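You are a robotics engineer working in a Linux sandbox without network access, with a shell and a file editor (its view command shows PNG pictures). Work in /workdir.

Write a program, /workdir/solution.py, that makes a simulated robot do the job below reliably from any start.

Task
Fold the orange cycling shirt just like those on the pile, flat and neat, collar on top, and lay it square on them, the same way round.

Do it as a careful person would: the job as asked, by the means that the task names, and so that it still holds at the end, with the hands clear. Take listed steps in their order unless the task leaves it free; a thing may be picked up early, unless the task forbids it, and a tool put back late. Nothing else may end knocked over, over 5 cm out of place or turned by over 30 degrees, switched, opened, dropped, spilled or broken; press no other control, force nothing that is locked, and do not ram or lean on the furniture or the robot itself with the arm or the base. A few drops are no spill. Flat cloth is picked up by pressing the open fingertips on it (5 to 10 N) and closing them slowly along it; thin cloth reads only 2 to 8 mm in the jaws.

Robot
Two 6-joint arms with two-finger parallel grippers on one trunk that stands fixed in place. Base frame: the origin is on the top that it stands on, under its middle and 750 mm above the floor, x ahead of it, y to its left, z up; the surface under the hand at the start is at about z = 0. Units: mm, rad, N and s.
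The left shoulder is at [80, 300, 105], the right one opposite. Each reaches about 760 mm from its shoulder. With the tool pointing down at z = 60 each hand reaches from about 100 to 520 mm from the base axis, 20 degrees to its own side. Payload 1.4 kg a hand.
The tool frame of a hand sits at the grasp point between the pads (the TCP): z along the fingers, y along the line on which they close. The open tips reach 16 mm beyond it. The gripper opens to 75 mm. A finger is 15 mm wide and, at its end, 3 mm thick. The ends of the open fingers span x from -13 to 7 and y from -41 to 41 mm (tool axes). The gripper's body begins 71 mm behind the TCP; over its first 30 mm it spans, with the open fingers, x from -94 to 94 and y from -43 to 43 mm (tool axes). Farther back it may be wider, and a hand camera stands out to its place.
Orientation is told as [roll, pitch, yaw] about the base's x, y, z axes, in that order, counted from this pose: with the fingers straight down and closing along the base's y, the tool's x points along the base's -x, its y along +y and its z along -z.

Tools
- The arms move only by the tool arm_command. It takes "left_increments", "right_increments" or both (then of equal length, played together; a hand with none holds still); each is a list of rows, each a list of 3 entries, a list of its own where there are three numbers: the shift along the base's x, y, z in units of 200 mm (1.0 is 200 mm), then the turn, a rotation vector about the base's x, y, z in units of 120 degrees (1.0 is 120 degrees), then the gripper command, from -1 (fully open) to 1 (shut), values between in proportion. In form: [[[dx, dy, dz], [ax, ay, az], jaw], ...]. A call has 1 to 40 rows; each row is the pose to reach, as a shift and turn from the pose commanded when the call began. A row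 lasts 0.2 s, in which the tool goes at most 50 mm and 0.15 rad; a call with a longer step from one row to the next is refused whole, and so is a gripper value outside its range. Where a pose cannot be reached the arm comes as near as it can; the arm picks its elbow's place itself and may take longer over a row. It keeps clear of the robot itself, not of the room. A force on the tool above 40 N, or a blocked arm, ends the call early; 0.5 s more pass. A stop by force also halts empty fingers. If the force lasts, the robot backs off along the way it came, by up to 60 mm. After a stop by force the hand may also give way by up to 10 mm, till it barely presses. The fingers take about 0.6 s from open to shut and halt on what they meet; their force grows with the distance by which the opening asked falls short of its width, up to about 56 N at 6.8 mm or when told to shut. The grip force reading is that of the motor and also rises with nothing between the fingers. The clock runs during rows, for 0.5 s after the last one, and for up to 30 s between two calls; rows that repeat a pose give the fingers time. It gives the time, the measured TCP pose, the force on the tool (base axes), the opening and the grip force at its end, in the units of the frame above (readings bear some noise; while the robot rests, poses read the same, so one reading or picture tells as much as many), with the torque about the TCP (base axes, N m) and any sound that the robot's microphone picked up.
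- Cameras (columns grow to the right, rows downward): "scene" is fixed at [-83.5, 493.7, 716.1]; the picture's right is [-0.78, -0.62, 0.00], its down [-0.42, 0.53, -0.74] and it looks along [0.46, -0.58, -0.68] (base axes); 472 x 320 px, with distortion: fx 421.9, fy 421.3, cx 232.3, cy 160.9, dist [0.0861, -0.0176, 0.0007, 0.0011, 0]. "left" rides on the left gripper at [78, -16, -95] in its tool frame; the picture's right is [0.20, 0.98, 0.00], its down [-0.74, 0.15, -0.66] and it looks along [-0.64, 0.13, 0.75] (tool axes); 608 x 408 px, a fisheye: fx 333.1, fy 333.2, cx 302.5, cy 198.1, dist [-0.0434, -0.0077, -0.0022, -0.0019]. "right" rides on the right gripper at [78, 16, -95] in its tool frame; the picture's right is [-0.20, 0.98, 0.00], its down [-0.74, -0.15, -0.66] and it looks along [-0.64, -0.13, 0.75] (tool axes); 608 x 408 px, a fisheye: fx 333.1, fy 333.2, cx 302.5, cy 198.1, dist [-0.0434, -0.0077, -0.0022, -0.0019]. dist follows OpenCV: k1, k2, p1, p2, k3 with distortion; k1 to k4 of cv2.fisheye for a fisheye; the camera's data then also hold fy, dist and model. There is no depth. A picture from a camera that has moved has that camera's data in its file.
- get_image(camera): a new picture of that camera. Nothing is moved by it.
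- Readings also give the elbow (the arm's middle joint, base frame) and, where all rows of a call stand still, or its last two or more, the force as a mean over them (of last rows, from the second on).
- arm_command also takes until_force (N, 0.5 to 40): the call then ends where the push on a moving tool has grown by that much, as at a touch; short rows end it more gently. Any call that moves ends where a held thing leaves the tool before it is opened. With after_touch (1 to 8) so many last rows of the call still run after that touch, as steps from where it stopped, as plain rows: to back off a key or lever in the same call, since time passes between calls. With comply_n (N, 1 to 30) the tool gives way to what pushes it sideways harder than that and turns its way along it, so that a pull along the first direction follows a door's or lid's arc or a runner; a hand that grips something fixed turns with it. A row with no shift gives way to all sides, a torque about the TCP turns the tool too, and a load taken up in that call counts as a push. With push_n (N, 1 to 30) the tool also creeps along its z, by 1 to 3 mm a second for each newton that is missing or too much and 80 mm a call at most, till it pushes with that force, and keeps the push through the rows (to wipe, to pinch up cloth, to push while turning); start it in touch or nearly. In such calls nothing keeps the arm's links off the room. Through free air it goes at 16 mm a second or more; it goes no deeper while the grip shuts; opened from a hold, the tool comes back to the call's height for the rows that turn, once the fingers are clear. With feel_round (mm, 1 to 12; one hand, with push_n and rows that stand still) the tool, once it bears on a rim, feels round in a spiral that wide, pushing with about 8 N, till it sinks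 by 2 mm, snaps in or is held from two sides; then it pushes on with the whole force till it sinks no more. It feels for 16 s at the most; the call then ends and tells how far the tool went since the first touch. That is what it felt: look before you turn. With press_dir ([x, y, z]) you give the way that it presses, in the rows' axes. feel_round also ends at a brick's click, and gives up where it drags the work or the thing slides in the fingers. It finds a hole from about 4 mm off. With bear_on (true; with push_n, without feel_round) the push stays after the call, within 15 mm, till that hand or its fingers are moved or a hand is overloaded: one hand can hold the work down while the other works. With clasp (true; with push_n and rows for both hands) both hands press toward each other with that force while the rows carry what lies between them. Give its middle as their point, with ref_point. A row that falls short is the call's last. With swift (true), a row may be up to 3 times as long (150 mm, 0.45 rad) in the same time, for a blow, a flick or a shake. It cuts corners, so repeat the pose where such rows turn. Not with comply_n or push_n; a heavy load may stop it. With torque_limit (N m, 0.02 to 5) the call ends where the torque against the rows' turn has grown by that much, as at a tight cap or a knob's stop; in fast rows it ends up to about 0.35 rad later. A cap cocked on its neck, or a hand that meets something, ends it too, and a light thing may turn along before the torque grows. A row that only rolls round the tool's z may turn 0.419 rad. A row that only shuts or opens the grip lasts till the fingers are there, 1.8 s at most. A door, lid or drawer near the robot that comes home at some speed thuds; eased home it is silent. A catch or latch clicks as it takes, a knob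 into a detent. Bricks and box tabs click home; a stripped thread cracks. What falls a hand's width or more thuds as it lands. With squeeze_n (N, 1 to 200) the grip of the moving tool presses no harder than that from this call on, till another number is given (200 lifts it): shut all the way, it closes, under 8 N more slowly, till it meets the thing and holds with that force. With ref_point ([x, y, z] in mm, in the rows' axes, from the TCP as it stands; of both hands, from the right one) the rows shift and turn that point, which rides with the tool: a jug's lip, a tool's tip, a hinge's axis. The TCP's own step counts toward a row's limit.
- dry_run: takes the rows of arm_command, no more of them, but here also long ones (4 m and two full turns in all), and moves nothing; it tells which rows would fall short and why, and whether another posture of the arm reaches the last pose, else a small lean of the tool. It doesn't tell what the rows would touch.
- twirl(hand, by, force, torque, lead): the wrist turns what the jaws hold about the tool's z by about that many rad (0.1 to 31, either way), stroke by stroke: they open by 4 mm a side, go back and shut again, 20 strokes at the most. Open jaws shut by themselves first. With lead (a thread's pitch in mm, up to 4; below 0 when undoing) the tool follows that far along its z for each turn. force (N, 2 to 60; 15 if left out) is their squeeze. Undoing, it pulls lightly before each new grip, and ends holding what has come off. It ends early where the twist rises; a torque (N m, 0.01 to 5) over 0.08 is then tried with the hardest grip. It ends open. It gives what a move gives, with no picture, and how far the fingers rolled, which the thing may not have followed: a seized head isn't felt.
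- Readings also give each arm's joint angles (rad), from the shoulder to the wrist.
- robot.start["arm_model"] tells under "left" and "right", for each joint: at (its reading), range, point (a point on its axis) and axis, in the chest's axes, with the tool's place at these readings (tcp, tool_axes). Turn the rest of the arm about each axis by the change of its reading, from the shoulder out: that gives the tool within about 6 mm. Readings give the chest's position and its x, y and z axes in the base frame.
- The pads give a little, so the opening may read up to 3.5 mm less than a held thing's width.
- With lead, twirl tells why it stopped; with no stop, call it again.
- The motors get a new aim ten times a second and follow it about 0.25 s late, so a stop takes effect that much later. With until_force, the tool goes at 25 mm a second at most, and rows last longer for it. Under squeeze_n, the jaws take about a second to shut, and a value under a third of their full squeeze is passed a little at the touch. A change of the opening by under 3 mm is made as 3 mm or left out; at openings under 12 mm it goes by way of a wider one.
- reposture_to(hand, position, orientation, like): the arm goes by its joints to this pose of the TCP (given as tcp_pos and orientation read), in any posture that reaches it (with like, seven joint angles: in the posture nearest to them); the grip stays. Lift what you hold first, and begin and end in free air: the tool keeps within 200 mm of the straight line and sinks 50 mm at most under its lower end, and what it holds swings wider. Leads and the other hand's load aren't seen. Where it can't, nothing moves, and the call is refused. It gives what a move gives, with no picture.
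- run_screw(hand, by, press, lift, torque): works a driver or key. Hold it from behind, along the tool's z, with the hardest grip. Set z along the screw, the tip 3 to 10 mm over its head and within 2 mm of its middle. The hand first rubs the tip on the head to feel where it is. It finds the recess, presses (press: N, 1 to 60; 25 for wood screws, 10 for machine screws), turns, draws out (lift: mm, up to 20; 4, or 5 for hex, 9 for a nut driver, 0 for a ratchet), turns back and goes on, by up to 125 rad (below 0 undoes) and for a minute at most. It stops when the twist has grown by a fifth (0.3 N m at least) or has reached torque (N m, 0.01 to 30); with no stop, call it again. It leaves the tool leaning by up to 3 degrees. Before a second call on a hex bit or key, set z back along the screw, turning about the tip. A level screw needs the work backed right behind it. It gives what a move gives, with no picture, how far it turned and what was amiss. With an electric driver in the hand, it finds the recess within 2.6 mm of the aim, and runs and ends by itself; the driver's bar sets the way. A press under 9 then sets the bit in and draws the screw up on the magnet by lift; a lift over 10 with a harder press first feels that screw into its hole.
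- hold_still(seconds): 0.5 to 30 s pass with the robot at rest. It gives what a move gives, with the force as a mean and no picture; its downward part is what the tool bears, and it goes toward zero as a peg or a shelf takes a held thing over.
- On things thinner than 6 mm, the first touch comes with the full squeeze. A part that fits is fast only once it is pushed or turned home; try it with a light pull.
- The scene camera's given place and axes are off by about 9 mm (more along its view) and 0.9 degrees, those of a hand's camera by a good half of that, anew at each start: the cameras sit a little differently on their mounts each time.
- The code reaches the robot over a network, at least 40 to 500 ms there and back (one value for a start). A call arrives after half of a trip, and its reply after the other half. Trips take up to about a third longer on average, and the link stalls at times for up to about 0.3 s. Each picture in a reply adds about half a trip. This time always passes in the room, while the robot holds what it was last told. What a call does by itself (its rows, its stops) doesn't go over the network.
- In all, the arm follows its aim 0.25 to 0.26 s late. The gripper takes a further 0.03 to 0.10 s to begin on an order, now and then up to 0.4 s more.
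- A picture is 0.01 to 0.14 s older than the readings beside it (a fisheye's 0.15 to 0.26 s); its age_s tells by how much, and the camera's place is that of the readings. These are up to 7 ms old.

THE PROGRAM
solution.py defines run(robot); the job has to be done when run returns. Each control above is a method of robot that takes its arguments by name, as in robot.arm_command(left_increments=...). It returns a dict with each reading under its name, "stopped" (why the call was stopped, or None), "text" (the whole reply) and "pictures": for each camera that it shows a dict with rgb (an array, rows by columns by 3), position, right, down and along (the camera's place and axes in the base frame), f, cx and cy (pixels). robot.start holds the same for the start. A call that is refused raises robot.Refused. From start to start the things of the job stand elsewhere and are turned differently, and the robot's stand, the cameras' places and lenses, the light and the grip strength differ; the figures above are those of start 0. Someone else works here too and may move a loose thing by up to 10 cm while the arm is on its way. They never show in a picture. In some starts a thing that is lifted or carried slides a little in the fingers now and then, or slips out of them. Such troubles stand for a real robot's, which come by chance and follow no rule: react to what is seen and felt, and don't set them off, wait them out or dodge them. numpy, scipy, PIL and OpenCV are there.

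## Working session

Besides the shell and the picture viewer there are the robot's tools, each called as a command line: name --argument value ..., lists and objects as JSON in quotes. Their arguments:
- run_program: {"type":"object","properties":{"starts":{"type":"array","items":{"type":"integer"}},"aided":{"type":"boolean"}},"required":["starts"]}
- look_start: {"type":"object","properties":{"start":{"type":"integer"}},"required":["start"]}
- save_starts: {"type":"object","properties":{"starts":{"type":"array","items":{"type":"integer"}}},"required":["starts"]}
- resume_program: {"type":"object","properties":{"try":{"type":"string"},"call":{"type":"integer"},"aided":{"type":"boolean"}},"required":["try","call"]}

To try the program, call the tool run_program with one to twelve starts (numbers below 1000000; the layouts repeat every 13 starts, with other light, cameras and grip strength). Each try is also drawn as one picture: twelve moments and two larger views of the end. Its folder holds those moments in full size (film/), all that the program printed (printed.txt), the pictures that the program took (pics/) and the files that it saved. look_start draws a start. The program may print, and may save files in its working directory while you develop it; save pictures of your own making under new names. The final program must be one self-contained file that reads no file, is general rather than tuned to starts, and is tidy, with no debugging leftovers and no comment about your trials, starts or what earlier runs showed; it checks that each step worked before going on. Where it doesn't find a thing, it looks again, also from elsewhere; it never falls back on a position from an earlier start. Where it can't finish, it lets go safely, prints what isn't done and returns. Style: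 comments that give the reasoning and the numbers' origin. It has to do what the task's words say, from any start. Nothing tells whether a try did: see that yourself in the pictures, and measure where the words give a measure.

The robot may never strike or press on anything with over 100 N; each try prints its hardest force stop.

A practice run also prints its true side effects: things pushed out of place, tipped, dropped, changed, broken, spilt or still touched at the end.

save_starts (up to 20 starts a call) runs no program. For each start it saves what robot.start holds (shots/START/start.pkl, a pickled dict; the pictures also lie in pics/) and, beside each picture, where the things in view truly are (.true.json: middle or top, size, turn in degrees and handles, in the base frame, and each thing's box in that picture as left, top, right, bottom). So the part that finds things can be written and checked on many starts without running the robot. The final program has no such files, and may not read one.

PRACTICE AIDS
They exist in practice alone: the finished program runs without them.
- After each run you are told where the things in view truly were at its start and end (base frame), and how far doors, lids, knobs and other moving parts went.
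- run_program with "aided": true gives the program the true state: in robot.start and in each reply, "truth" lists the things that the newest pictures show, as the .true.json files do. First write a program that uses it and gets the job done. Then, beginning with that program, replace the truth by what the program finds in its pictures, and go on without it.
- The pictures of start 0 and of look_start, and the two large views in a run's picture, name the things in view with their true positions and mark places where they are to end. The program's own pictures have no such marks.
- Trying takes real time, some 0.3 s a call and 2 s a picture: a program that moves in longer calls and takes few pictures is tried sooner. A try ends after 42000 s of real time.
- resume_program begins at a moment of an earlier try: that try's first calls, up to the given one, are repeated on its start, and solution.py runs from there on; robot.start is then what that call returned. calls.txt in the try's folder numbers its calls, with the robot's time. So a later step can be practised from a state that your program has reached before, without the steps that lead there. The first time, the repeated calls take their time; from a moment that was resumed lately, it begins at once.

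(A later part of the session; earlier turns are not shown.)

```bash
cd /workdir && sed -n 330,640p src/d_job.py
```

```text
            self.frame, self.shirt, misfit = calibrate(views, frame)
            note("calibrated", self, misfit)
            if misfit < 2:
                break
            # The views disagree, as they do if someone has moved the shirt in between.
            views = []
            for arm in self.arms:
                arm.offsets, arm.mount = np.zeros((2, 6))
        else:
            raise Trouble("the orange shirt does not lie flat and still")
        self.find_pile(views)
        self.table = Table(views, self.pile)
        note("table", self)

    def find_pile(self, views):
        """Looks where the views hint at a pile, then all over the table, and adds its views to them."""
        places, tried = [(300, y) for y in (0, 250, -250, 480, -480)] + [(500, y) for y in (200, -200)], []
        least = 2 * Packet.THICKNESS
        for _ in range(10):
            hints = [np.median(view.on_plane(rays, 30), axis=0) for view in views[::-1] if view.shut
                     for rays, _ in pile_edges(view) if len(rays) > 100]
            fresh = [np.array(p, float) for p in hints + places if p[0] > 120 and self.nearest_reach(p) < 560
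                     and all(np.linalg.norm(p - old) > 60 for old in tried)]
            if not fresh:
                break
            tried.append(fresh[0])
            views.append(self.look(ring(fresh[0], 190)))
            first = see_pile(views[-1], least)
            if not first:
                continue
            views.append(self.last.look(ring(first.frame.origin, 170), self.other_side()))
            second = see_pile(views[-1], least)
            self.pile = second and see_pile(views[-1], pile_height(views[-2:], (first, second), self.shirt))
            if self.pile:
                for arm in self.arms:
                    arm.pile = self.pile
                note("pile", self)
                return
        raise Trouble("the pile of folded shirts was not found")

    def watch_pile(self):
        """Brings the pile's frame up to date, if need be by a wider view and one from elsewhere."""
        side = 0
        for radius in (170, 280, 280):
            view = self.look(ring(self.pile.frame.origin, radius), side)
            seen = see_pile(view, self.pile.height)
            # Nobody turns it round, so one that seems to be is partly covered.
            if seen and abs(self.pile.frame.seen(seen.frame)[1]) < np.pi / 2:
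                self.pile.frame = seen.frame
                note("pile", self, view)
                return
            side = self.other_side()
        raise Trouble("the pile is no longer to be seen")

    def see_shirt(self, region, z):
        """Finds the whole outline of the orange cloth, if need be by a wider view from elsewhere."""
        side, middle = 0, region.mean(0)
        region = region - middle
        for wider in (1, 1.2, 1.6):
            view = self.look(middle + wider * region, side)
            edge = view.shirt_edge()
            if edge is not None:
                rays, own, _ = edge
                self.outline = view.on_plane(rays[own], z)
                if own.mean() > 0.8 or wider > 1.5:
                    return view
                middle = (self.outline.min(0) + self.outline.max(0)) / 2
            side = self.other_side()
        raise Trouble("the orange shirt is no longer to be seen")

    def watch_shirt(self, folded):
        """Brings the shirt's frame up to date by the edges that stay in place when these sides are
        folded: the collar, the middle of the hem and any other side."""
        half, length = self.shirt.half, self.shirt.length
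        across = [0] + [side * (150 if side in folded else 260) for side in (1, -1)]
        view = self.see_shirt(self.frame.world([(u, v) for u in (-30, 120, 280, length + 20) for v in across]), 4)
        marks = [along_line(np.vstack([half[3::-1], half[1:4] * [1, -1]]), 3),
                 along_line([(length, -60), (length, 60)], 6)]
        marks += [along_line(half[4:] * [1, side], 25) for side in (1, -1) if side not in folded]
        self.frame = follow(self.frame, np.vstack(marks), self.outline, view)
        note("watch", self, view)

    def watch_packet(self):
        """Measures the folded shirt anew. Its edge lies 9 mm over what it rests on."""
        view = self.see_shirt(ring(self.packet.frame.origin, 170), self.packet.height + 9)
        self.packet = refit_packet(self.outline, self.packet)
        note("packet", self, view)
        return view

    def check_packet(self):
        self.watch_packet()
        if max(abs(self.packet.length - self.pile.length), abs(self.packet.width - self.pile.width)) > 60:
            raise Trouble("the shirt has not the shape of a folded one")

    # ------------------------------------------------------------ pinching and sliding

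    def take(self, ways, opening, expected, z, shares):
        """Pinches the cloth at the start of the ways, or else leaves it and says so. Each hand first
        makes up for what its camera and its readings show it to be off, and by these shares of that
        in the next steps."""
        grips = step_of(ways, 0)
        hover(grips, opening)
        seen = [displacement(arm, expected, z) for arm in grips]
        # Someone may have moved the cloth. If a fresh look has just confirmed its place, that counts.
        self.doubted = all(shift is None for shift in seen) and not self.doubted
        if self.doubted:
            rise(ways)
            return False
        shifts = np.array([(0 if shift is None else shift) + limit((arm.tip(q)[0] - arm.tip()[0])[:2], 10)
                           for shift, (arm, q) in zip(seen, grips.items())])
        grips = shifted(grips, flat(shifts), True)
        for arm, q in grips.items():
            ways[arm][0] = q
        for i, share in enumerate(shares, 1):
            amend(ways, i, share * shifts)
        move(through(shifted(grips, [0, 0, 32], True)), 30)
        if pinch(grips, opening):
            return True
        move(through(shifted(grips, [0, 0, 12])), 14)
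        let_go(ways, opening=opening)
        return False

    def slide(self, paths, z, jaw_angles):
        """Slides the cloth with two wide-open fingertips pressed on it, through the frames of one of
        these paths and with the jaws at one of these angles to them."""
        ways = self.one_hand([[aim_at(f.origin, z, f.angle + angle) for f in path]
                              for path in paths for angle in jaw_angles], len(paths[0]))
        (arm, way), = ways.items()
        hover({arm: way[0]}, 74)
        higher = set_down({arm: way[0]})
        steps = [shifted({arm: q}, higher, True) for q in way]
        move(through(*(pressing(step, SLIDE_FORCE) for step in steps[:1] + steps)), 16, touching=True)
        note("laid", arm)
        # The soft wrist trails its aim; making up for that at the end brings the load to its goal.
        (tip, tool), (wanted, wanted_tool) = arm.tip(), arm.tip(steps[-1][arm])
        goal = (wanted + at(limit((wanted - tip)[:2], 25), 0), 2 * bearing(wanted_tool[:, 1]) - bearing(tool[:, 1]),
                wanted_tool[:, 2])
        move(through(pressing(solve({arm: goal}, steps[-1], True)[0], SLIDE_FORCE)), 10, touching=True)
        here = {arm: arm.posture()}
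        move(through(pressing(here, SLIDE_FORCE / 2), shifted(here, [0, 0, 25]), shifted(here, [0, 0, 110])), 30)

    # ------------------------------------------------------------ folding the sides

    def fold_sleeve(self, side, along):
        """Pinches a sleeve, so far along from its cuff's middle, and swings it and the shirt's side
        over the back."""
        f, cuff = self.frame, self.shirt.cuff * [1, side]
        inward = -side * normal(unit(cuff[1] - cuff[0]))
        crease = np.array([(0, side * (self.pile.width / 2 + CREASE_AT_SHOULDER)),
                           (self.shirt.length, side * (self.pile.width / 2 + CREASE_AT_HEM))])
        held = cuff.mean(0) + 20 * inward + along * unit(cuff[1] - cuff[0])
        # The pinch gathers 22 mm of cloth, so the hand stops that short of its grip's mirror image.
        back = mirror(held + inward, *crease) - mirror(held, *crease)
        target = mirror(held, *crease) + 22 * back
        heading = f.angle + bearing(inward)
        # A low, quick arc that bows toward the hem throws the side over instead of lifting the body.
        goals = arc(f.world(held), f.world(target), (heading, heading + wrap(bearing(-back) - bearing(inward))),
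                    0.58 * np.linalg.norm(target - held) / 2, 14, (0.15, 0.4, 0.65, 0.88), 15 * f.axes[0])
        ways = self.one_hand([[aim_at(f.world(held), 2, heading)] + goals])
        if (self.take(ways, 30, f.world(along_line(self.shirt.outline, 1)), 4, (1, 0.5))
                and carry(ways, 125, 1, -1, True) and carry(ways, 20, len(goals))):
            note("laid", *ways)
            let_go(ways, -15 * back @ f.axes, 24, 20)

    def fold_sides(self):
        folded = []
        for side in (1, -1):
            for along in (0, 0, 14, -14):
                self.fold_sleeve(side, along)
                self.watch_shirt(folded + [side])
                # Even the unfolded body, without its sleeve, would reach 75 mm beyond the pile's edge.
                if (side * self.frame.local(self.outline)[:, 1]).max() < self.pile.width / 2 + 50:
                    break
                self.watch_shirt(folded)
            else:
                raise Trouble("a sleeve could not be folded in")
            folded.append(side)

    # ------------------------------------------------------------ folding the hem

    def hem_strain(self, origins, angles):
        """`strain` for folding a strip whose collar lies so, and how far the hands then best draw it
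        away from the robot between pinching its hem and folding. Held cloth lets them lean more."""
        hem, pulls = self.shirt.length - HEM_DEPTH, np.arange(10, 111, 10)
        later = [self.strain(hem + pull, origins, angles, 590) + 0.05 * pull
                 + self.strain(pull + HEM_SHORT - 20 - HEM_IRON, origins, angles, 540, 190) for pull in pulls]
        askew = sum(np.abs(jaw_turn(arm, placed([(hem, arm.side * 70)], origins, angles)[:, 0], angles))
                    for arm in self.arms)
        return (self.strain(hem, origins, angles, 510) + 25 * askew + np.min(later, axis=0),
                pulls[np.argmin(later, axis=0)])

    def walk_strip(self):
        """Takes a step toward a free place where both hands reach both ends of the strip, if that is
        worth it, and says so. Slid by its middle the strip would buckle, so it is swung and drawn by
        one end at a time, about the place where the table's friction lets it turn of itself."""
        length = self.shirt.length
        corners = box(length + 10, self.pile.width + 8) + [length / 2 - 8, 0]
        edge = along_line(np.vstack([corners, corners[:1]]), 45)
        kinds = np.array([(press, pivot, np.sign(press - pivot) * far, by) for press, pivot in ((120, 350), (310, 78))
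                          for far in range(0, 161, 20) for by in np.radians(np.arange(-45, 46, 5))])

        def outcomes(frame):
            fine = self.nearest_reach(frame.world(kinds[:, :1] * [1, 0])) < 490
            for share in (0.35, 0.7, 1):
                ends, turns = walked(frame, kinds, share)
                points = placed(edge, ends, turns)
                fine &= (self.table.margin(points).min(1) > 0) & (self.pile.distance(points).min(1) > 25)
                # The mast and the arms' bases are about 35 mm in radius.
                fine &= np.minimum(self.nearest_reach(points), np.linalg.norm(points, axis=-1)).min(1) > 55
            return ends, turns, np.where(fine, 28 + 0.04 * np.abs(kinds[:, 2]) + 20 * np.abs(kinds[:, 3]), np.inf)

        def cost(origins, angles):
            room = self.pile.distance(placed(edge, origins, angles)).min(1)
            return self.hem_strain(origins, angles)[0] + np.maximum(50 - room, 0)

        kind = best_move(self.frame, kinds, outcomes, cost)
        if kind is None:
            return False
        path = [Frame(*(x[0] for x in walked(self.frame, kind[None], share))) for share in np.linspace(0, 1, 5)]
        note("goal", kind * [1, 1, 1, 57.3], path[-1].origin, float(np.degrees(path[-1].angle)))
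        self.slide([[frame.moved([kind[0], 0]) for frame in path]], 4, (0, 0.5, -0.5, np.pi / 2))
        self.frame = path[-1]
        return True

    def hem_goals(self):
        """The hands' goals for the half fold, the collar's frame and how far it gets drawn along. A
        slide may leave the strip bent, so each end is measured for itself."""
        u, length = self.frame.local(self.outline)[:, 0], self.shirt.length
        collar = square_up(self.outline[u < 0.55 * length], self.frame)
        collar = collar.moved([end_at(collar.local(self.outline), 0, -1), 0])
        hem = square_up(self.outline[u > 0.55 * length], self.frame.moved([length - 20, 0]))
        local = hem.local(self.outline)
        half = max(width_of(local[u > 0.55 * length]) / 2 - 19, HALF_SPAN)
        pull = self.hem_strain(*only(collar))[1][0]
        slack = 5       # of the pull goes into straightening the strip
        grips = [hem.world([end_at(local, arm.side * half, 1) - HEM_DEPTH, arm.side * half]) for arm in self.arms]
        note("strip", collar.origin, float(np.degrees(collar.angle)), *collar.seen(hem), float(half), pull)
        goals = []
        for arm, grip in zip(self.arms, grips):
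            askew = float(jaw_turn(arm, grip, hem.angle))
            # Closing along the strip, the inner finger has itself drawn it on by half the opening.
            own = hem.local(grip)[0] - hem.local(grips)[:, 0].mean() + 15 * (1 - np.cos(askew))
            drawn, target = collar.world([(collar.local(grips)[:, 0].mean() + own + pull, arm.side * half),
                                          (pull - slack + HEM_SHORT, arm.side * half)])
            # Turning the flap over mirrors a pinch that is askew.
            headings = collar.angle + askew, collar.angle - askew
            goals.append([aim_at(grip, 2, hem.angle + askew), aim_at(drawn - (pull - 3) * collar.axes[0], 24, headings[0]),
                          aim_at(drawn, 22, headings[0]),
                          *arc(drawn, target, headings, length / 4, 18, (0.1, 0.3, 0.55, 0.8, 0.93))])
        return goals, collar, pull - slack

    def fold_in_half(self):
        """Pinches the hem by its corners, draws the strip straight and lays the hem on the shoulders.
        Tells whether it got so far."""
        goals, collar, drawn = self.hem_goals()
        ways, outline = self.two_hands(goals), collar.local(self.outline)
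        if not (self.take(ways, 30, self.outline, 4, (1, 1, 1, 0.7, 0.4)) and carry(ways, 20, 1, 3)):
            return False
        self.frame = collar = collar.moved([drawn, 0])
        if not carry(ways, 35, 3, 7):
            return False
        note("apex", *ways)
        # Just short of the shoulders, the hands look where those have got to.
        frames = trailed(self.arms, collar, outline[outline[:, 0] < 150])
        if frames:
            for i in (7, 8):
                tips = [arm.tip(ways[arm][i])[0][:2] for arm in self.arms]
                amend(ways, i, [f.world(collar.local(tip)) - tip for f, tip in zip(frames, tips)])
            collar = frames[0]
        if not carry(ways, 20, 7):
            return False
        note("laid", *ways)
        let_go(ways, -15 * collar.axes[0], 18, HEM_IRON)
        self.packet = Packet(collar.moved([self.shirt.length / 4, 0]), self.pile.length, self.pile.width)
        return True

    def fold_hem(self):
        for _ in range(4):
            if not self.walk_strip():
                break
            self.watch_shirt((1, -1))
        for _ in range(4):
            if self.fold_in_half():
                return self.check_packet()
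            self.watch_shirt((1, -1))
        raise Trouble("the hem could not be pinched")

    # ------------------------------------------------------------ moving the pile

    def lay_strain(self, origins, angles):
        """`strain` over a pile that stands so, from where the hands let go to where they come down."""
        half = self.pile.length / 2
        return self.strain(half - 25, origins, angles, 505) + self.strain(-half - 20, origins, angles, 500, 205)

    def pile_in_reach(self):
        """Leaning makes up for this much strain, which is better than to disturb the pile."""
        note("laystrain", self.lay_strain(*only(self.pile.frame)))
        return self.lay_strain(*only(self.pile.frame))[0] < 110

    def best_push(self, cost, shirt):
        """The push that best brings the pile toward a place that `cost` finds good, on the table and
        clear of the shirt if one is given, or None if the pile is best left alone."""
        pile = self.pile
        kinds = np.array(list(itertools.product(np.arange(4) * np.pi / 2, np.r_[30:120:15, 120:400:30],
                                                np.arange(-3, 4) / 1000)))

        def outcomes(frame):
            fine = np.ones(len(kinds), bool)
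            for share, gap in ((0, 30), (0.5, 0), (1, 0)):
                ends, turns, tips = pushed(pile, frame, kinds, share, gap)
                corners = placed(box(pile.length, pile.width), ends, turns)
```

```bash
cd /workdir && sed -n 640,880p src/d_job.py
```

```text
                corners = placed(box(pile.length, pile.width), ends, turns)
                fine &= (self.nearest_reach(tips) > 210) & (self.nearest_reach(tips) < 540)
                fine &= self.table.margin(corners).min(1) > (0 if share else -10)
                if shirt:
                    fine &= (shirt.distance(corners).min(1) > 25) & (shirt.distance(ends) > pile.width / 2 + 25)
                    fine &= shirt.distance(tips) > 60
            return ends, turns, np.where(fine, 8 + 0.04 * kinds[:, 1] + 1500 * np.abs(kinds[:, 2]), np.inf)

        return best_move(pile.frame, kinds, outcomes, cost)

    def push_pile(self, kind):
        """Pushes the pile by its lowest shirt's edge. The fingertips must stay under the bulge of that
        edge and yet off the table, whose height reads up to 8 mm differently from place to place. So
        the push goes in legs of 150 mm at most, and each begins by feeling for the table."""
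        pile, legs = self.pile, int(np.ceil(kind[1] / 150))
        goals, frames = [], []
        for leg, (part, gap) in itertools.product(range(legs), ((0, 30), (0, 12), (0.5, 0), (1, 0))):
            (end,), (angle,), (tip,) = pushed(pile, pile.frame, kind[None], (leg + part) / legs, gap)
            ahead = toward(angle + kind[0])
            goals.append(aim_at(tip, 0, bearing(ahead) - np.pi / 2, 0.4 * ahead))
            frames.append(Frame(end, angle))
        note("goal", kind * [2 / np.pi, 1, 1000], end, float(np.degrees(wrap(angle))))
        # The fingers' edge on the camera's side is the steep one; the other would shove the upper shirts.
        ways = self.one_hand([goals], len(goals), 40)
        (arm, way), = ways.items()
        hover(shifted(step_of(ways, 0), [0, 0, 25]), 74)
        for i, (q, frame) in enumerate(zip(way, frames)):
            step = {arm: q}
            if i % 4 == 0:
                move(through(pressing(shifted(step, set_down(step), True), 6)), 16, touching=True)
                lift = height = np.clip(arm.lowest(), -10, 12) + Packet.THICKNESS / 4
                # Joint friction leaves a rising hand some 9 mm under its aim.
                move(through(shifted(step, [0, 0, height + 12], True)), 16)
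                continue
            pile.frame = frame
            raised = shifted(step, [0, 0, lift + arm.tip(q)[0][2] - arm.lowest(q)], True)
            if move(through(raised), 18, touching=True) or np.linalg.norm((arm.tip()[0] - arm.tip(q)[0])[:2]) > 25:
                break
            note("pushing", float(height), float(arm.lowest()), float(lift))
            lift += np.clip(0.7 * (height - arm.lowest()), -4, 4)
        back = shifted({arm: arm.posture()}, at(-25 * toward(pile.frame.angle + kind[0]), 8))
        move(through(back, shifted(back, [0, 0, 110])), 30)

    def draw_pile_near(self):
        """Brings the pile within both hands' reach, if it is not."""
        for _ in range(5):
            self.watch_pile()
            kind = None if self.pile_in_reach() else self.best_push(self.lay_strain, self.packet)
            if kind is None:
                return
            self.home = self.home or self.pile.frame
            self.push_pile(kind)
        raise Trouble("the pile could not be brought within reach")

    def put_pile_back(self):
        """Pushes the pile home to within half of the 50 mm allowed, a degree counting as 1.5 mm. With
        the shirt on top, it is followed by that."""
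        def away(origins, angles):
            return np.linalg.norm(origins - self.home.origin, axis=1) + 90 * np.abs(wrap(angles - self.home.angle))

        if not self.home:
            return
        stacked, under = self.packet.height > 0, self.packet.frame.seen(self.pile.frame)
        over = self.pile.frame.seen(self.packet.frame)
        for _ in range(5):
            kind = None if away(*only(self.pile.frame))[0] < 26 else self.best_push(away, not stacked and self.packet)
            if kind is None:
                break
            self.push_pile(kind)
            if stacked:
                self.packet.frame = self.pile.frame.moved(*over)
                self.watch_packet()
                self.pile.frame = self.packet.frame.moved(*under)
            else:
                self.watch_pile()
        shift, turned = self.home.seen(self.pile.frame)
        note("home", shift, turned)
        if np.linalg.norm(shift) > 50 or abs(turned) > np.radians(30):
            raise Trouble(f"the pile is {np.linalg.norm(shift):.0f} mm and {np.degrees(turned):.0f} degrees off its place")

    # ------------------------------------------------------------ stacking

    def turning_place(self):
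        """A free place where the folded shirt, fold first to the robot, is in both hands' reach."""
        packet = self.packet
        # A far pile will be drawn to the middle, on its own side; the shirt makes room for that.
        pile = self.pile.frame if self.pile_in_reach() else Frame([330, 90 * np.sign(self.pile.frame.origin[1])], 0)
        x, y, angles = (g.ravel() for g in np.meshgrid(np.arange(250, 480, 10), np.arange(-300, 301, 10),
                                                       np.radians(np.arange(-30, 41, 5))))
        origins, radius = np.c_[x, y], np.hypot(packet.length, packet.width) / 2
        room = np.minimum(self.table.margin(origins) + 10, self.pile.distance(origins, pile) - 20)
        cost = (self.strain(-packet.length / 2, origins, angles, 450, 250) + 5 * np.maximum(radius - room, 0)
                + 0.1 * np.linalg.norm(origins - packet.frame.origin, axis=1) + 30 * np.abs(wrap(angles - pile.angle)))
        note("goal", origins[np.argmin(cost)], float(np.degrees(angles[np.argmin(cost)])), float(cost.min()))
        return Frame(origins[np.argmin(cost)], angles[np.argmin(cost)] + np.pi)

    def turn_round(self):
        """Turns the folded shirt fold first to the robot. Hanging from there and laid down away from
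        the robot, it comes to lie the other side up, as the pile's shirts do."""
        self.watch_pile()
        goal = self.turning_place()
        for _ in range(3):
            start = self.packet.frame
            least = start.seen(goal)[1]
            # It gets to its place first, so as to have room for the rest of the turn.
            self.slide([[start.between(goal, min(1, 1.5 * s), swing * s) for s in np.linspace(0, 1, 7)]
                        for swing in (least, least - 2 * np.pi * np.sign(least)) if abs(swing) < 3.9],
                       6, (np.pi / 2, np.pi / 4, -np.pi / 4, 0))
            self.packet.frame = goal
            self.check_packet()
            shift, turned = goal.seen(self.packet.frame)
            if np.linalg.norm(shift) < 50 and abs(turned) < 0.5:
                return
        raise Trouble("the folded shirt does not slide with the hand")

    def lay_goals(self):
        """The hands' goals from the fold's corners to their place on the pile: the grip, three upward,
        three across, one down in front of the pile and six round its near edge."""
        packet, pile = self.packet, self.pile
        local = packet.frame.local(self.outline)
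        across = local[local[:, 0] > local[:, 0].max() - 60, 1]
        middle, half = (across.max() + across.min()) / 2, max(np.ptp(across) / 2 - 26, HALF_SPAN)
        # With the jaws' middle 8 mm in from the fold, the outer fingertip stands on the table.
        corners = packet.frame.world([(end_at(local, v, 1) - 8, v) for v in (middle + half, middle - half)])
        fold = Frame(corners.mean(0), bearing(corners[0] - corners[1]) - np.pi / 2)
        facing = np.sign(np.cos(fold.angle - pile.frame.angle))
        swing = wrap(pile.frame.angle - fold.angle + (facing < 0) * np.pi)
        hang, edge = packet.length - FOLD_TAKEN, np.array([-pile.length / 2 - 4, pile.height])
        top, front, lifted = pile.height + hang + 28, edge[0] - 20, fold.moved([-0.3 * hang, 0])
        # The fold rises toward the collar, so that the rest is peeled off the table and not dragged.
        steps = [(fold.between(lifted, s**1.5, 0), packet.height + 20 + (top - packet.height - 20) * s)
                 for s in (0.15, 0.55, 1)]
        steps += [(lifted.between(pile.frame.moved([front, FOOT_SHIFT]), s, swing * s), top) for s in (0.33, 0.67, 1)]
        # Let down on its foot, the shirt would crumple. So it hangs 85 mm down the pile's side and is
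        # drawn up over the edge, which keeps it taut and smooths it.
        near, last = hang - 85, np.array([packet.length / 2 - FOLD_TAKEN, pile.height + 12]) - edge
        steps.append((Frame(pile.frame.world([front, FOOT_SHIFT]), fold.angle + swing), pile.height + near))
        for s in (0.25, 0.45, 0.65, 0.8, 0.92, 1):
            angle, radius = s * np.arctan2(*last), near + (np.linalg.norm(last) - near) * s**1.5
            u, z = edge + radius * np.array([np.sin(angle), np.cos(angle)])
            steps.append((Frame(pile.frame.world([u, FOOT_SHIFT * (1 - s / 2)]), fold.angle + swing), z))
        # The hands lean apart and draw the fold 4 mm taut. In the pinch they also lean so that the outer
        # fingertip is lower, by the 6 mm that the pressed packet is thick.
        tilt = 6 / FOLD_OPENING
        return [[aim_at(fold.world([0, side * half]), packet.height + 2, fold.angle, [-tilt, -0.25 * side] @ fold.axes)]
                + [aim_at(f.world([0, side * (half + 2)]), z, f.angle, -0.25 * side * f.axes[1]) for f, z in steps]
                for side in (facing, -facing)]

    def pile_has_moved(self, views):
        """Whether a view shows the pile's edge well outside where it was. The shirt hides much of it,
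        and from close by the edge of a pile that was left alone is good to 20 mm only."""
        pile, misses = self.pile, []
        for view in views:
            edges = [view.on_plane(rays, pile.height - Packet.THICKNESS / 2) for rays, _ in pile_edges(view) if len(rays) > 50]
            misses.append(min((np.percentile(pile.distance(edge), 90) for edge in edges), default=0))
        note("bare", np.array(misses))
        return max(misses) > 32

    def lay(self):
        """Lifts the folded shirt by the corners of its fold and lays it on the pile, or else leaves it
        where it was. Tells which."""
        packet = self.packet
        ways = self.two_hands(self.lay_goals())
        if not (self.take(ways, FOLD_OPENING, self.outline, packet.height + 9, (1, 1, 0.5))
                and carry(ways, 28, 1, 4) and carry(ways, 22, 4, 7)):
            return False
        if self.pile_has_moved([arm.picture() for arm in self.arms]):
            put_back(ways, 6)
            return False
        if not carry(ways, 18, 7):
            return False
        note("laid", *ways)
        let_go(ways, 16 * self.pile.frame.axes[0], 34, 16)
        self.packet = Packet(self.pile.frame, packet.length, packet.width, self.pile.height)
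        return True

    def overhang(self):
        """By how much the shirt's edges miss the pile's at the most. The pile's outline, which rounds
        off, is 5 mm inside its full size."""
        pile, local = self.pile, self.pile.frame.local(self.outline)
        ends = [way * end_at(local, v, way) - pile.length / 2 - 5 for way in (-1, 1) for v in (-50, 50)]
        sides = [way * end_at(local[:, ::-1], u, way) - pile.width / 2 - 5 for way in (-1, 1) for u in (-70, 0, 80)]
        note("misfit", np.round(ends), np.round(sides), *self.pile.frame.seen(self.packet.frame))
        return np.abs(ends + sides).max()

    def stack(self):
        for _ in range(4):
            self.draw_pile_near()
            self.check_packet()
            if self.lay():
                break
        else:
            raise Trouble("the folded shirt could not be lifted")
        self.watch_packet()
        if abs(self.pile.frame.seen(self.packet.frame)[1]) > np.pi / 4:
            raise Trouble("the shirt lies on the pile the wrong way round")
        # The task allows 25 mm. Taken up by its fold once more, the shirt hangs straight again.
        if self.overhang() > RELAY:
            self.lay()
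            self.watch_packet()
        if self.overhang() > 25:
            raise Trouble(f"the shirt's edge is {self.overhang():.0f} mm off the pile's")

    def free_hands(self):
        """Lets down whatever a hand still holds and lifts the hands from the table."""
        for arm in self.arms:
            if holding(self.arms):
                let_down(self.arms)
            elif holding([arm]) or arm.tip()[0][2] < 90:
                let_down([arm])

    def park(self):
        for arm in self.arms:
            arm.park()


RELAY = 23


def attempt(steps):
    """Runs these steps in turn; if one fails, says what is left undone and why."""
    for i, (_, step) in enumerate(steps):
        try:
            step()
        except Exception as trouble:    # whatever it is, the hands must still be got clear
            note("trouble")
            print(f"Not done: {', '.join(name for name, _ in steps[i:])} ({trouble}).")
            return


def run(robot):
    job = Job(robot)
    attempt([("finding the shirt and the pile", job.survey), ("folding the sides", job.fold_sides),
             ("folding the hem up", job.fold_hem), ("turning the shirt round", job.turn_round),
             ("laying it square on the pile", job.stack)])
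    for step in (("letting go", job.free_hands), ("putting the pile back", job.put_pile_back),
                 ("parking the arms", job.park)):
        attempt([step])
```

run_program --starts '[64,65,66,67,68,69,70,71,72,73,74,75]' --aided false

```text
start 64: the program ran to its end; ended at 228 s after 118 calls; force stops 0; side effects: none; picture: runs/023_start64/film.png
truly, at the start (base frame, mm): orange cycling shirt middle [420.0, -245.0, 2.0], its own corners (two of the hem, then the upper outer ends) [[440.0, 39.0, 2.0], [696.0, -173.0, 2.0], [542.0, -494.0, 3.0], [153.0, -173.0, 3.0]], the middle of its top edge [291.0, -401.0, 2.0], 100% lying open; folded blue shirt middle [284.0, 119.0, 31.0], turned 134.0 degrees; folded yellow shirt middle [270.0, 119.0, 10.0], turned 132.0 degrees
truly, at the end (base frame, mm): orange cycling shirt middle [287.0, 121.0, 54.0], its own corners (two of the hem, then the upper outer ends) [[248.0, 42.0, 46.0], [193.0, 96.0, 47.0], [292.0, 36.0, 56.0], [202.0, 128.0, 60.0]], the middle of its top edge [197.0, 46.0, 42.0], 27% lying open; folded blue shirt middle [284.0, 119.0, 31.0], turned 135.0 degrees; folded yellow shirt middle [270.0, 119.0, 10.0], turned 132.0 degrees
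truly, parts that move: olive e-bike rear brake lever turns from 0 (shut) to 24 (open) degrees: -0 at the start, -0 to -0 on the way, -0 at the end

start 65: the program ran to its end; ended at 255 s after 160 calls; force stops 0; side effects: none; picture: runs/023_start65/film.png
truly, at the start (base frame, mm): orange cycling shirt middle [280.0, -11.0, 2.0], its own corners (two of the hem, then the upper outer ends) [[526.0, 133.0, 2.0], [495.0, -199.0, 2.0], [143.0, -252.0, 3.0], [189.0, 251.0, 3.0]], the middle of its top edge [78.0, 8.0, 2.0], 100% lying open; folded blue shirt middle [341.0, 448.0, 31.0], turned 63.0 degrees; folded yellow shirt middle [337.0, 455.0, 10.0], turned 60.0 degrees
truly, at the end (base frame, mm): orange cycling shirt middle [362.0, 455.0, 58.0], its own corners (two of the hem, then the upper outer ends) [[326.0, 442.0, 66.0], [369.0, 514.0, 66.0], [286.0, 436.0, 59.0], [327.0, 532.0, 52.0]], the middle of its top edge [263.0, 507.0, 43.0], 27% lying open; folded blue shirt middle [354.0, 458.0, 31.0], turned 62.0 degrees; folded yellow shirt middle [350.0, 457.0, 10.0], turned 61.0 degrees
truly, parts that move: olive e-bike rear brake lever turns from 0 (shut) to 24 (open) degrees: -0 at the start, -0 to -0 on the way, -0 at the end

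start 66: the program ran to its end; ended at 310 s after 193 calls; force stops 0; side effects: none; picture: runs/023_start66/film.png
truly, at the start (base frame, mm): orange cycling shirt middle [297.0, 34.0, 2.0], its own corners (two of the hem, then the upper outer ends) [[529.0, 200.0, 2.0], [528.0, -133.0, 2.0], [182.0, -218.0, 3.0], [183.0, 287.0, 3.0]], the middle of its top edge [94.0, 34.0, 2.0], 100% lying open; folded blue shirt middle [287.0, 499.0, 31.0], turned 101.0 degrees; folded yellow shirt middle [273.0, 498.0, 10.0], turned 99.0 degrees
truly, at the end (base frame, mm): orange cycling shirt middle [280.0, 476.0, 55.0], its own corners (two of the hem, then the upper outer ends) [[206.0, 407.0, 43.0], [192.0, 496.0, 52.0], [221.0, 434.0, 49.0], [194.0, 471.0, 43.0]], the middle of its top edge [166.0, 466.0, 43.0], 29% lying open
Not done: laying it square on the pile (the shirt's edge is 25 mm off the pile's).

start 67: the program ran to its end; ended at 286 s after 176 calls; force stops 0; side effects: none; picture: runs/023_start67/film.png
truly, at the start (base frame, mm): orange cycling shirt middle [274.0, -3.0, 2.0], its own corners (two of the hem, then the upper outer ends) [[509.0, 159.0, 2.0], [502.0, -174.0, 2.0], [154.0, -253.0, 3.0], [164.0, 252.0, 3.0]], the middle of its top edge [71.0, 1.0, 2.0], 100% lying open; folded blue shirt middle [323.0, 481.0, 31.0], turned 121.0 degrees; folded yellow shirt middle [310.0, 486.0, 10.0], turned 118.0 degrees
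truly, at the end (base frame, mm): orange cycling shirt middle [297.0, 469.0, 53.0], its own corners (two of the hem, then the upper outer ends) [[257.0, 350.0, 52.0], [181.0, 474.0, 42.0], [255.0, 419.0, 47.0], [229.0, 403.0, 48.0]], the middle of its top edge [201.0, 431.0, 42.0], 30% lying open; folded blue shirt middle [313.0, 476.0, 31.0], turned 124.0 degrees; folded yellow shirt middle [303.0, 476.0, 10.0], turned 121.0 degrees
truly, parts that move: olive e-bike rear brake lever turns from 0 (shut) to 24 (open) degrees: -0 at the start, -0 to -0 on the way, -0 at the end
Not done: laying it square on the pile (the shirt's edge is 31 mm off the pile's).

start 68: the program ran to its end; ended at 304 s after 171 calls; force stops 0; side effects: none; picture: runs/023_start68/film.png
truly, at the start (base frame, mm): orange cycling shirt middle [297.0, 11.0, 2.0], its own corners (two of the hem, then the upper outer ends) [[521.0, 187.0, 2.0], [535.0, -146.0, 2.0], [193.0, -246.0, 3.0], [172.0, 258.0, 3.0]], the middle of its top edge [94.0, 2.0, 2.0], 100% lying open; folded blue shirt middle [295.0, 458.0, 31.0], turned 63.0 degrees; folded yellow shirt middle [292.0, 465.0, 10.0], turned 60.0 degrees
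truly, at the end (base frame, mm): orange cycling shirt middle [308.0, 436.0, 54.0], its own corners (two of the hem, then the upper outer ends) [[216.0, 438.0, 43.0], [248.0, 503.0, 46.0], [230.0, 445.0, 51.0], [289.0, 509.0, 63.0]], the middle of its top edge [195.0, 475.0, 43.0], 29% lying open; folded blue shirt middle [299.0, 445.0, 31.0], turned 67.0 degrees; folded yellow shirt middle [293.0, 446.0, 10.0], turned 65.0 degrees
truly, parts that move: olive e-bike rear brake lever turns from 0 (shut) to 24 (open) degrees: -0 at the start, -0 to -0 on the way, -0 at the end

start 69: the program ran to its end; ended at 236 s after 118 calls; force stops 0; side effects: none; picture: runs/023_start69/film.png
truly, at the start (base frame, mm): orange cycling shirt middle [429.0, -236.0, 2.0], its own corners (two of the hem, then the upper outer ends) [[448.0, 49.0, 2.0], [705.0, -163.0, 2.0], [552.0, -485.0, 3.0], [162.0, -165.0, 3.0]], the middle of its top edge [301.0, -393.0, 2.0], 100% lying open; folded blue shirt middle [285.0, 125.0, 31.0], turned 130.0 degrees; folded yellow shirt middle [269.0, 127.0, 10.0], turned 128.0 degrees
truly, at the end (base frame, mm): orange cycling shirt middle [293.0, 134.0, 54.0], its own corners (two of the hem, then the upper outer ends) [[247.0, 62.0, 49.0], [191.0, 138.0, 52.0], [283.0, 59.0, 52.0], [210.0, 140.0, 65.0]], the middle of its top edge [199.0, 62.0, 43.0], 29% lying open; olive e-bike rear brake lever middle [9.0, -475.0, 332.0], turned to -0.0 degrees (shut 0.0, open 24.0); folded blue shirt middle [285.0, 125.0, 31.0], turned 130.0 degrees; folded yellow shirt middle [269.0, 127.0, 10.0], turned 128.0 degrees
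truly, parts that move: olive e-bike rear brake lever turns from 0 (shut) to 24 (open) degrees: -0 at the start, -0 to -0 on the way, -0 at the end

start 70: the program ran to its end; ended at 255 s after 145 calls; force stops 0; side effects: none; picture: runs/023_start70/film.png
truly, at the start (base frame, mm): orange cycling shirt middle [410.0, -261.0, 2.0], its own corners (two of the hem, then the upper outer ends) [[453.0, 22.0, 2.0], [691.0, -211.0, 2.0], [510.0, -519.0, 3.0], [149.0, -166.0, 3.0]], the middle of its top edge [268.0, -405.0, 2.0], 100% lying open; folded blue shirt middle [271.0, 107.0, 31.0], turned 139.0 degrees; folded yellow shirt middle [258.0, 101.0, 10.0], turned 136.0 degrees
truly, at the end (base frame, mm): orange cycling shirt middle [281.0, 106.0, 54.0], its own corners (two of the hem, then the upper outer ends) [[261.0, 7.0, 56.0], [171.0, 88.0, 47.0], [278.0, 36.0, 50.0], [211.0, 57.0, 55.0]], the middle of its top edge [211.0, 15.0, 43.0], 30% lying open; olive e-bike rear brake lever middle [9.0, -475.0, 332.0], turned to -0.0 degrees (shut 0.0, open 24.0); folded blue shirt middle [271.0, 107.0, 31.0], turned 139.0 degrees; folded yellow shirt middle [258.0, 101.0, 10.0], turned 136.0 degrees
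truly, parts that move: olive e-bike rear brake lever turns from 0 (shut) to 24 (open) degrees: -0 at the start, -0 to -0 on the way, -0 at the end
Not done: laying it square on the pile (the shirt's edge is 28 mm off the pile's).

start 71: the program ran to its end; ended at 263 s after 126 calls; force stops 0; side effects: none; picture: runs/023_start71/film.png
truly, at the start (base frame, mm): orange cycling shirt middle [468.0, -263.0, 2.0], its own corners (two of the hem, then the upper outer ends) [[584.0, -2.0, 2.0], [752.0, -290.0, 2.0], [497.0, -537.0, 2.0], [241.0, -103.0, 3.0]], the middle of its top edge [293.0, -365.0, 2.0], 100% lying open; folded blue shirt middle [270.0, 106.0, 31.0], turned 137.0 degrees; folded yellow shirt middle [257.0, 103.0, 10.0], turned 135.0 degrees
truly, at the end (base frame, mm): orange cycling shirt middle [281.0, 113.0, 54.0], its own corners (two of the hem, then the upper outer ends) [[250.0, 38.0, 45.0], [181.0, 83.0, 48.0], [301.0, 39.0, 60.0], [197.0, 104.0, 63.0]], the middle of its top edge [201.0, 27.0, 43.0], 28% lying open; folded blue shirt middle [270.0, 106.0, 31.0], turned 137.0 degrees; folded yellow shirt middle [257.0, 103.0, 10.0], turned 135.0 degrees
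truly, parts that move: olive e-bike rear brake lever turns from 0 (shut) to 24 (open) degrees: -0 at the start, -0 to -0 on the way, -0 at the end

start 72: the program ran to its end; ended at 287 s after 171 calls; force stops 0; side effects: none; picture: runs/023_start72/film.png
truly, at the start (base frame, mm): orange cycling shirt middle [278.0, -9.0, 2.0], its own corners (two of the hem, then the upper outer ends) [[511.0, 155.0, 2.0], [508.0, -178.0, 2.0], [160.0, -260.0, 3.0], [167.0, 244.0, 3.0]], the middle of its top edge [75.0, -7.0, 2.0], 100% lying open; folded blue shirt middle [282.0, 479.0, 31.0], turned 66.0 degrees; folded yellow shirt middle [277.0, 485.0, 10.0], turned 64.0 degrees
truly, at the end (base frame, mm): orange cycling shirt middle [295.0, 483.0, 54.0], its own corners (two of the hem, then the upper outer ends) [[195.0, 473.0, 46.0], [237.0, 563.0, 46.0], [228.0, 460.0, 56.0], [258.0, 550.0, 66.0]], the middle of its top edge [189.0, 521.0, 43.0], 28% lying open; folded blue shirt middle [293.0, 483.0, 31.0], turned 70.0 degrees; folded yellow shirt middle [287.0, 485.0, 10.0], turned 68.0 degrees

start 73: the program ran to its end; ended at 269 s after 155 calls; force stops 0; side effects: none; picture: runs/023_start73/film.png
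truly, at the start (base frame, mm): orange cycling shirt middle [284.0, -15.0, 2.0], its own corners (two of the hem, then the upper outer ends) [[499.0, 173.0, 2.0], [530.0, -159.0, 2.0], [193.0, -277.0, 3.0], [146.0, 226.0, 3.0]], the middle of its top edge [82.0, -34.0, 2.0], 100% lying open; folded blue shirt middle [338.0, 400.0, 31.0], turned 86.0 degrees; folded yellow shirt middle [328.0, 412.0, 10.0], turned 83.0 degrees
truly, at the end (base frame, mm): orange cycling shirt middle [323.0, 385.0, 59.0], its own corners (two of the hem, then the upper outer ends) [[223.0, 350.0, 47.0], [294.0, 451.0, 53.0], [269.0, 319.0, 53.0], [275.0, 457.0, 57.0]], the middle of its top edge [210.0, 393.0, 41.0], 25% lying open; folded blue shirt middle [327.0, 387.0, 31.0], turned 88.0 degrees; folded yellow shirt middle [316.0, 394.0, 10.0], turned 85.0 degrees
truly, parts that move: olive e-bike rear brake lever turns from 0 (shut) to 24 (open) degrees: -0 at the start, -0 to -0 on the way, -0 at the end

start 74: the program ran to its end; ended at 284 s after 172 calls; force stops 0; side effects: none; picture: runs/023_start74/film.png
truly, at the start (base frame, mm): orange cycling shirt middle [288.0, 51.0, 2.0], its own corners (two of the hem, then the upper outer ends) [[530.0, 202.0, 2.0], [508.0, -130.0, 2.0], [156.0, -193.0, 3.0], [190.0, 311.0, 3.0]], the middle of its top edge [86.0, 65.0, 2.0], 100% lying open; folded blue shirt middle [333.0, 397.0, 31.0], turned 85.0 degrees; folded yellow shirt middle [323.0, 410.0, 10.0], turned 83.0 degrees
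truly, at the end (base frame, mm): orange cycling shirt middle [322.0, 398.0, 54.0], its own corners (two of the hem, then the upper outer ends) [[236.0, 353.0, 48.0], [249.0, 458.0, 56.0], [271.0, 337.0, 59.0], [271.0, 459.0, 66.0]], the middle of its top edge [206.0, 398.0, 43.0], 27% lying open; folded blue shirt middle [317.0, 400.0, 31.0], turned 88.0 degrees; folded yellow shirt middle [305.0, 406.0, 10.0], turned 85.0 degrees
truly, parts that move: olive e-bike rear brake lever turns from 0 (shut) to 24 (open) degrees: -0 at the start, -0 to -0 on the way, -0 at the end

start 75: the program ran to its end; ended at 210 s after 118 calls; force stops 0; side effects: none; picture: runs/023_start75/film.png
truly, at the start (base frame, mm): orange cycling shirt middle [448.0, -278.0, 2.0], its own corners (two of the hem, then the upper outer ends) [[526.0, -3.0, 2.0], [733.0, -264.0, 2.0], [516.0, -546.0, 3.0], [202.0, -151.0, 3.0]], the middle of its top edge [290.0, -404.0, 2.0], 100% lying open; folded blue shirt middle [266.0, 142.0, 31.0], turned 139.0 degrees; folded yellow shirt middle [253.0, 136.0, 10.0], turned 136.0 degrees
truly, at the end (base frame, mm): orange cycling shirt middle [272.0, 146.0, 53.0], its own corners (two of the hem, then the upper outer ends) [[259.0, 36.0, 46.0], [166.0, 127.0, 44.0], [280.0, 65.0, 51.0], [188.0, 133.0, 58.0]], the middle of its top edge [191.0, 62.0, 43.0], 28% lying open; folded blue shirt middle [266.0, 142.0, 31.0], turned 139.0 degrees; olive e-bike rear brake lever middle [9.0, -475.0, 332.0], turned to -0.0 degrees (shut 0.0, open 24.0); folded yellow shirt middle [253.0, 136.0, 10.0], turned 136.0 degrees
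truly, parts that move: olive e-bike rear brake lever turns from 0 (shut) to 24 (open) degrees: -0 at the start, -0 to -0 on the way, -0 at the end
```

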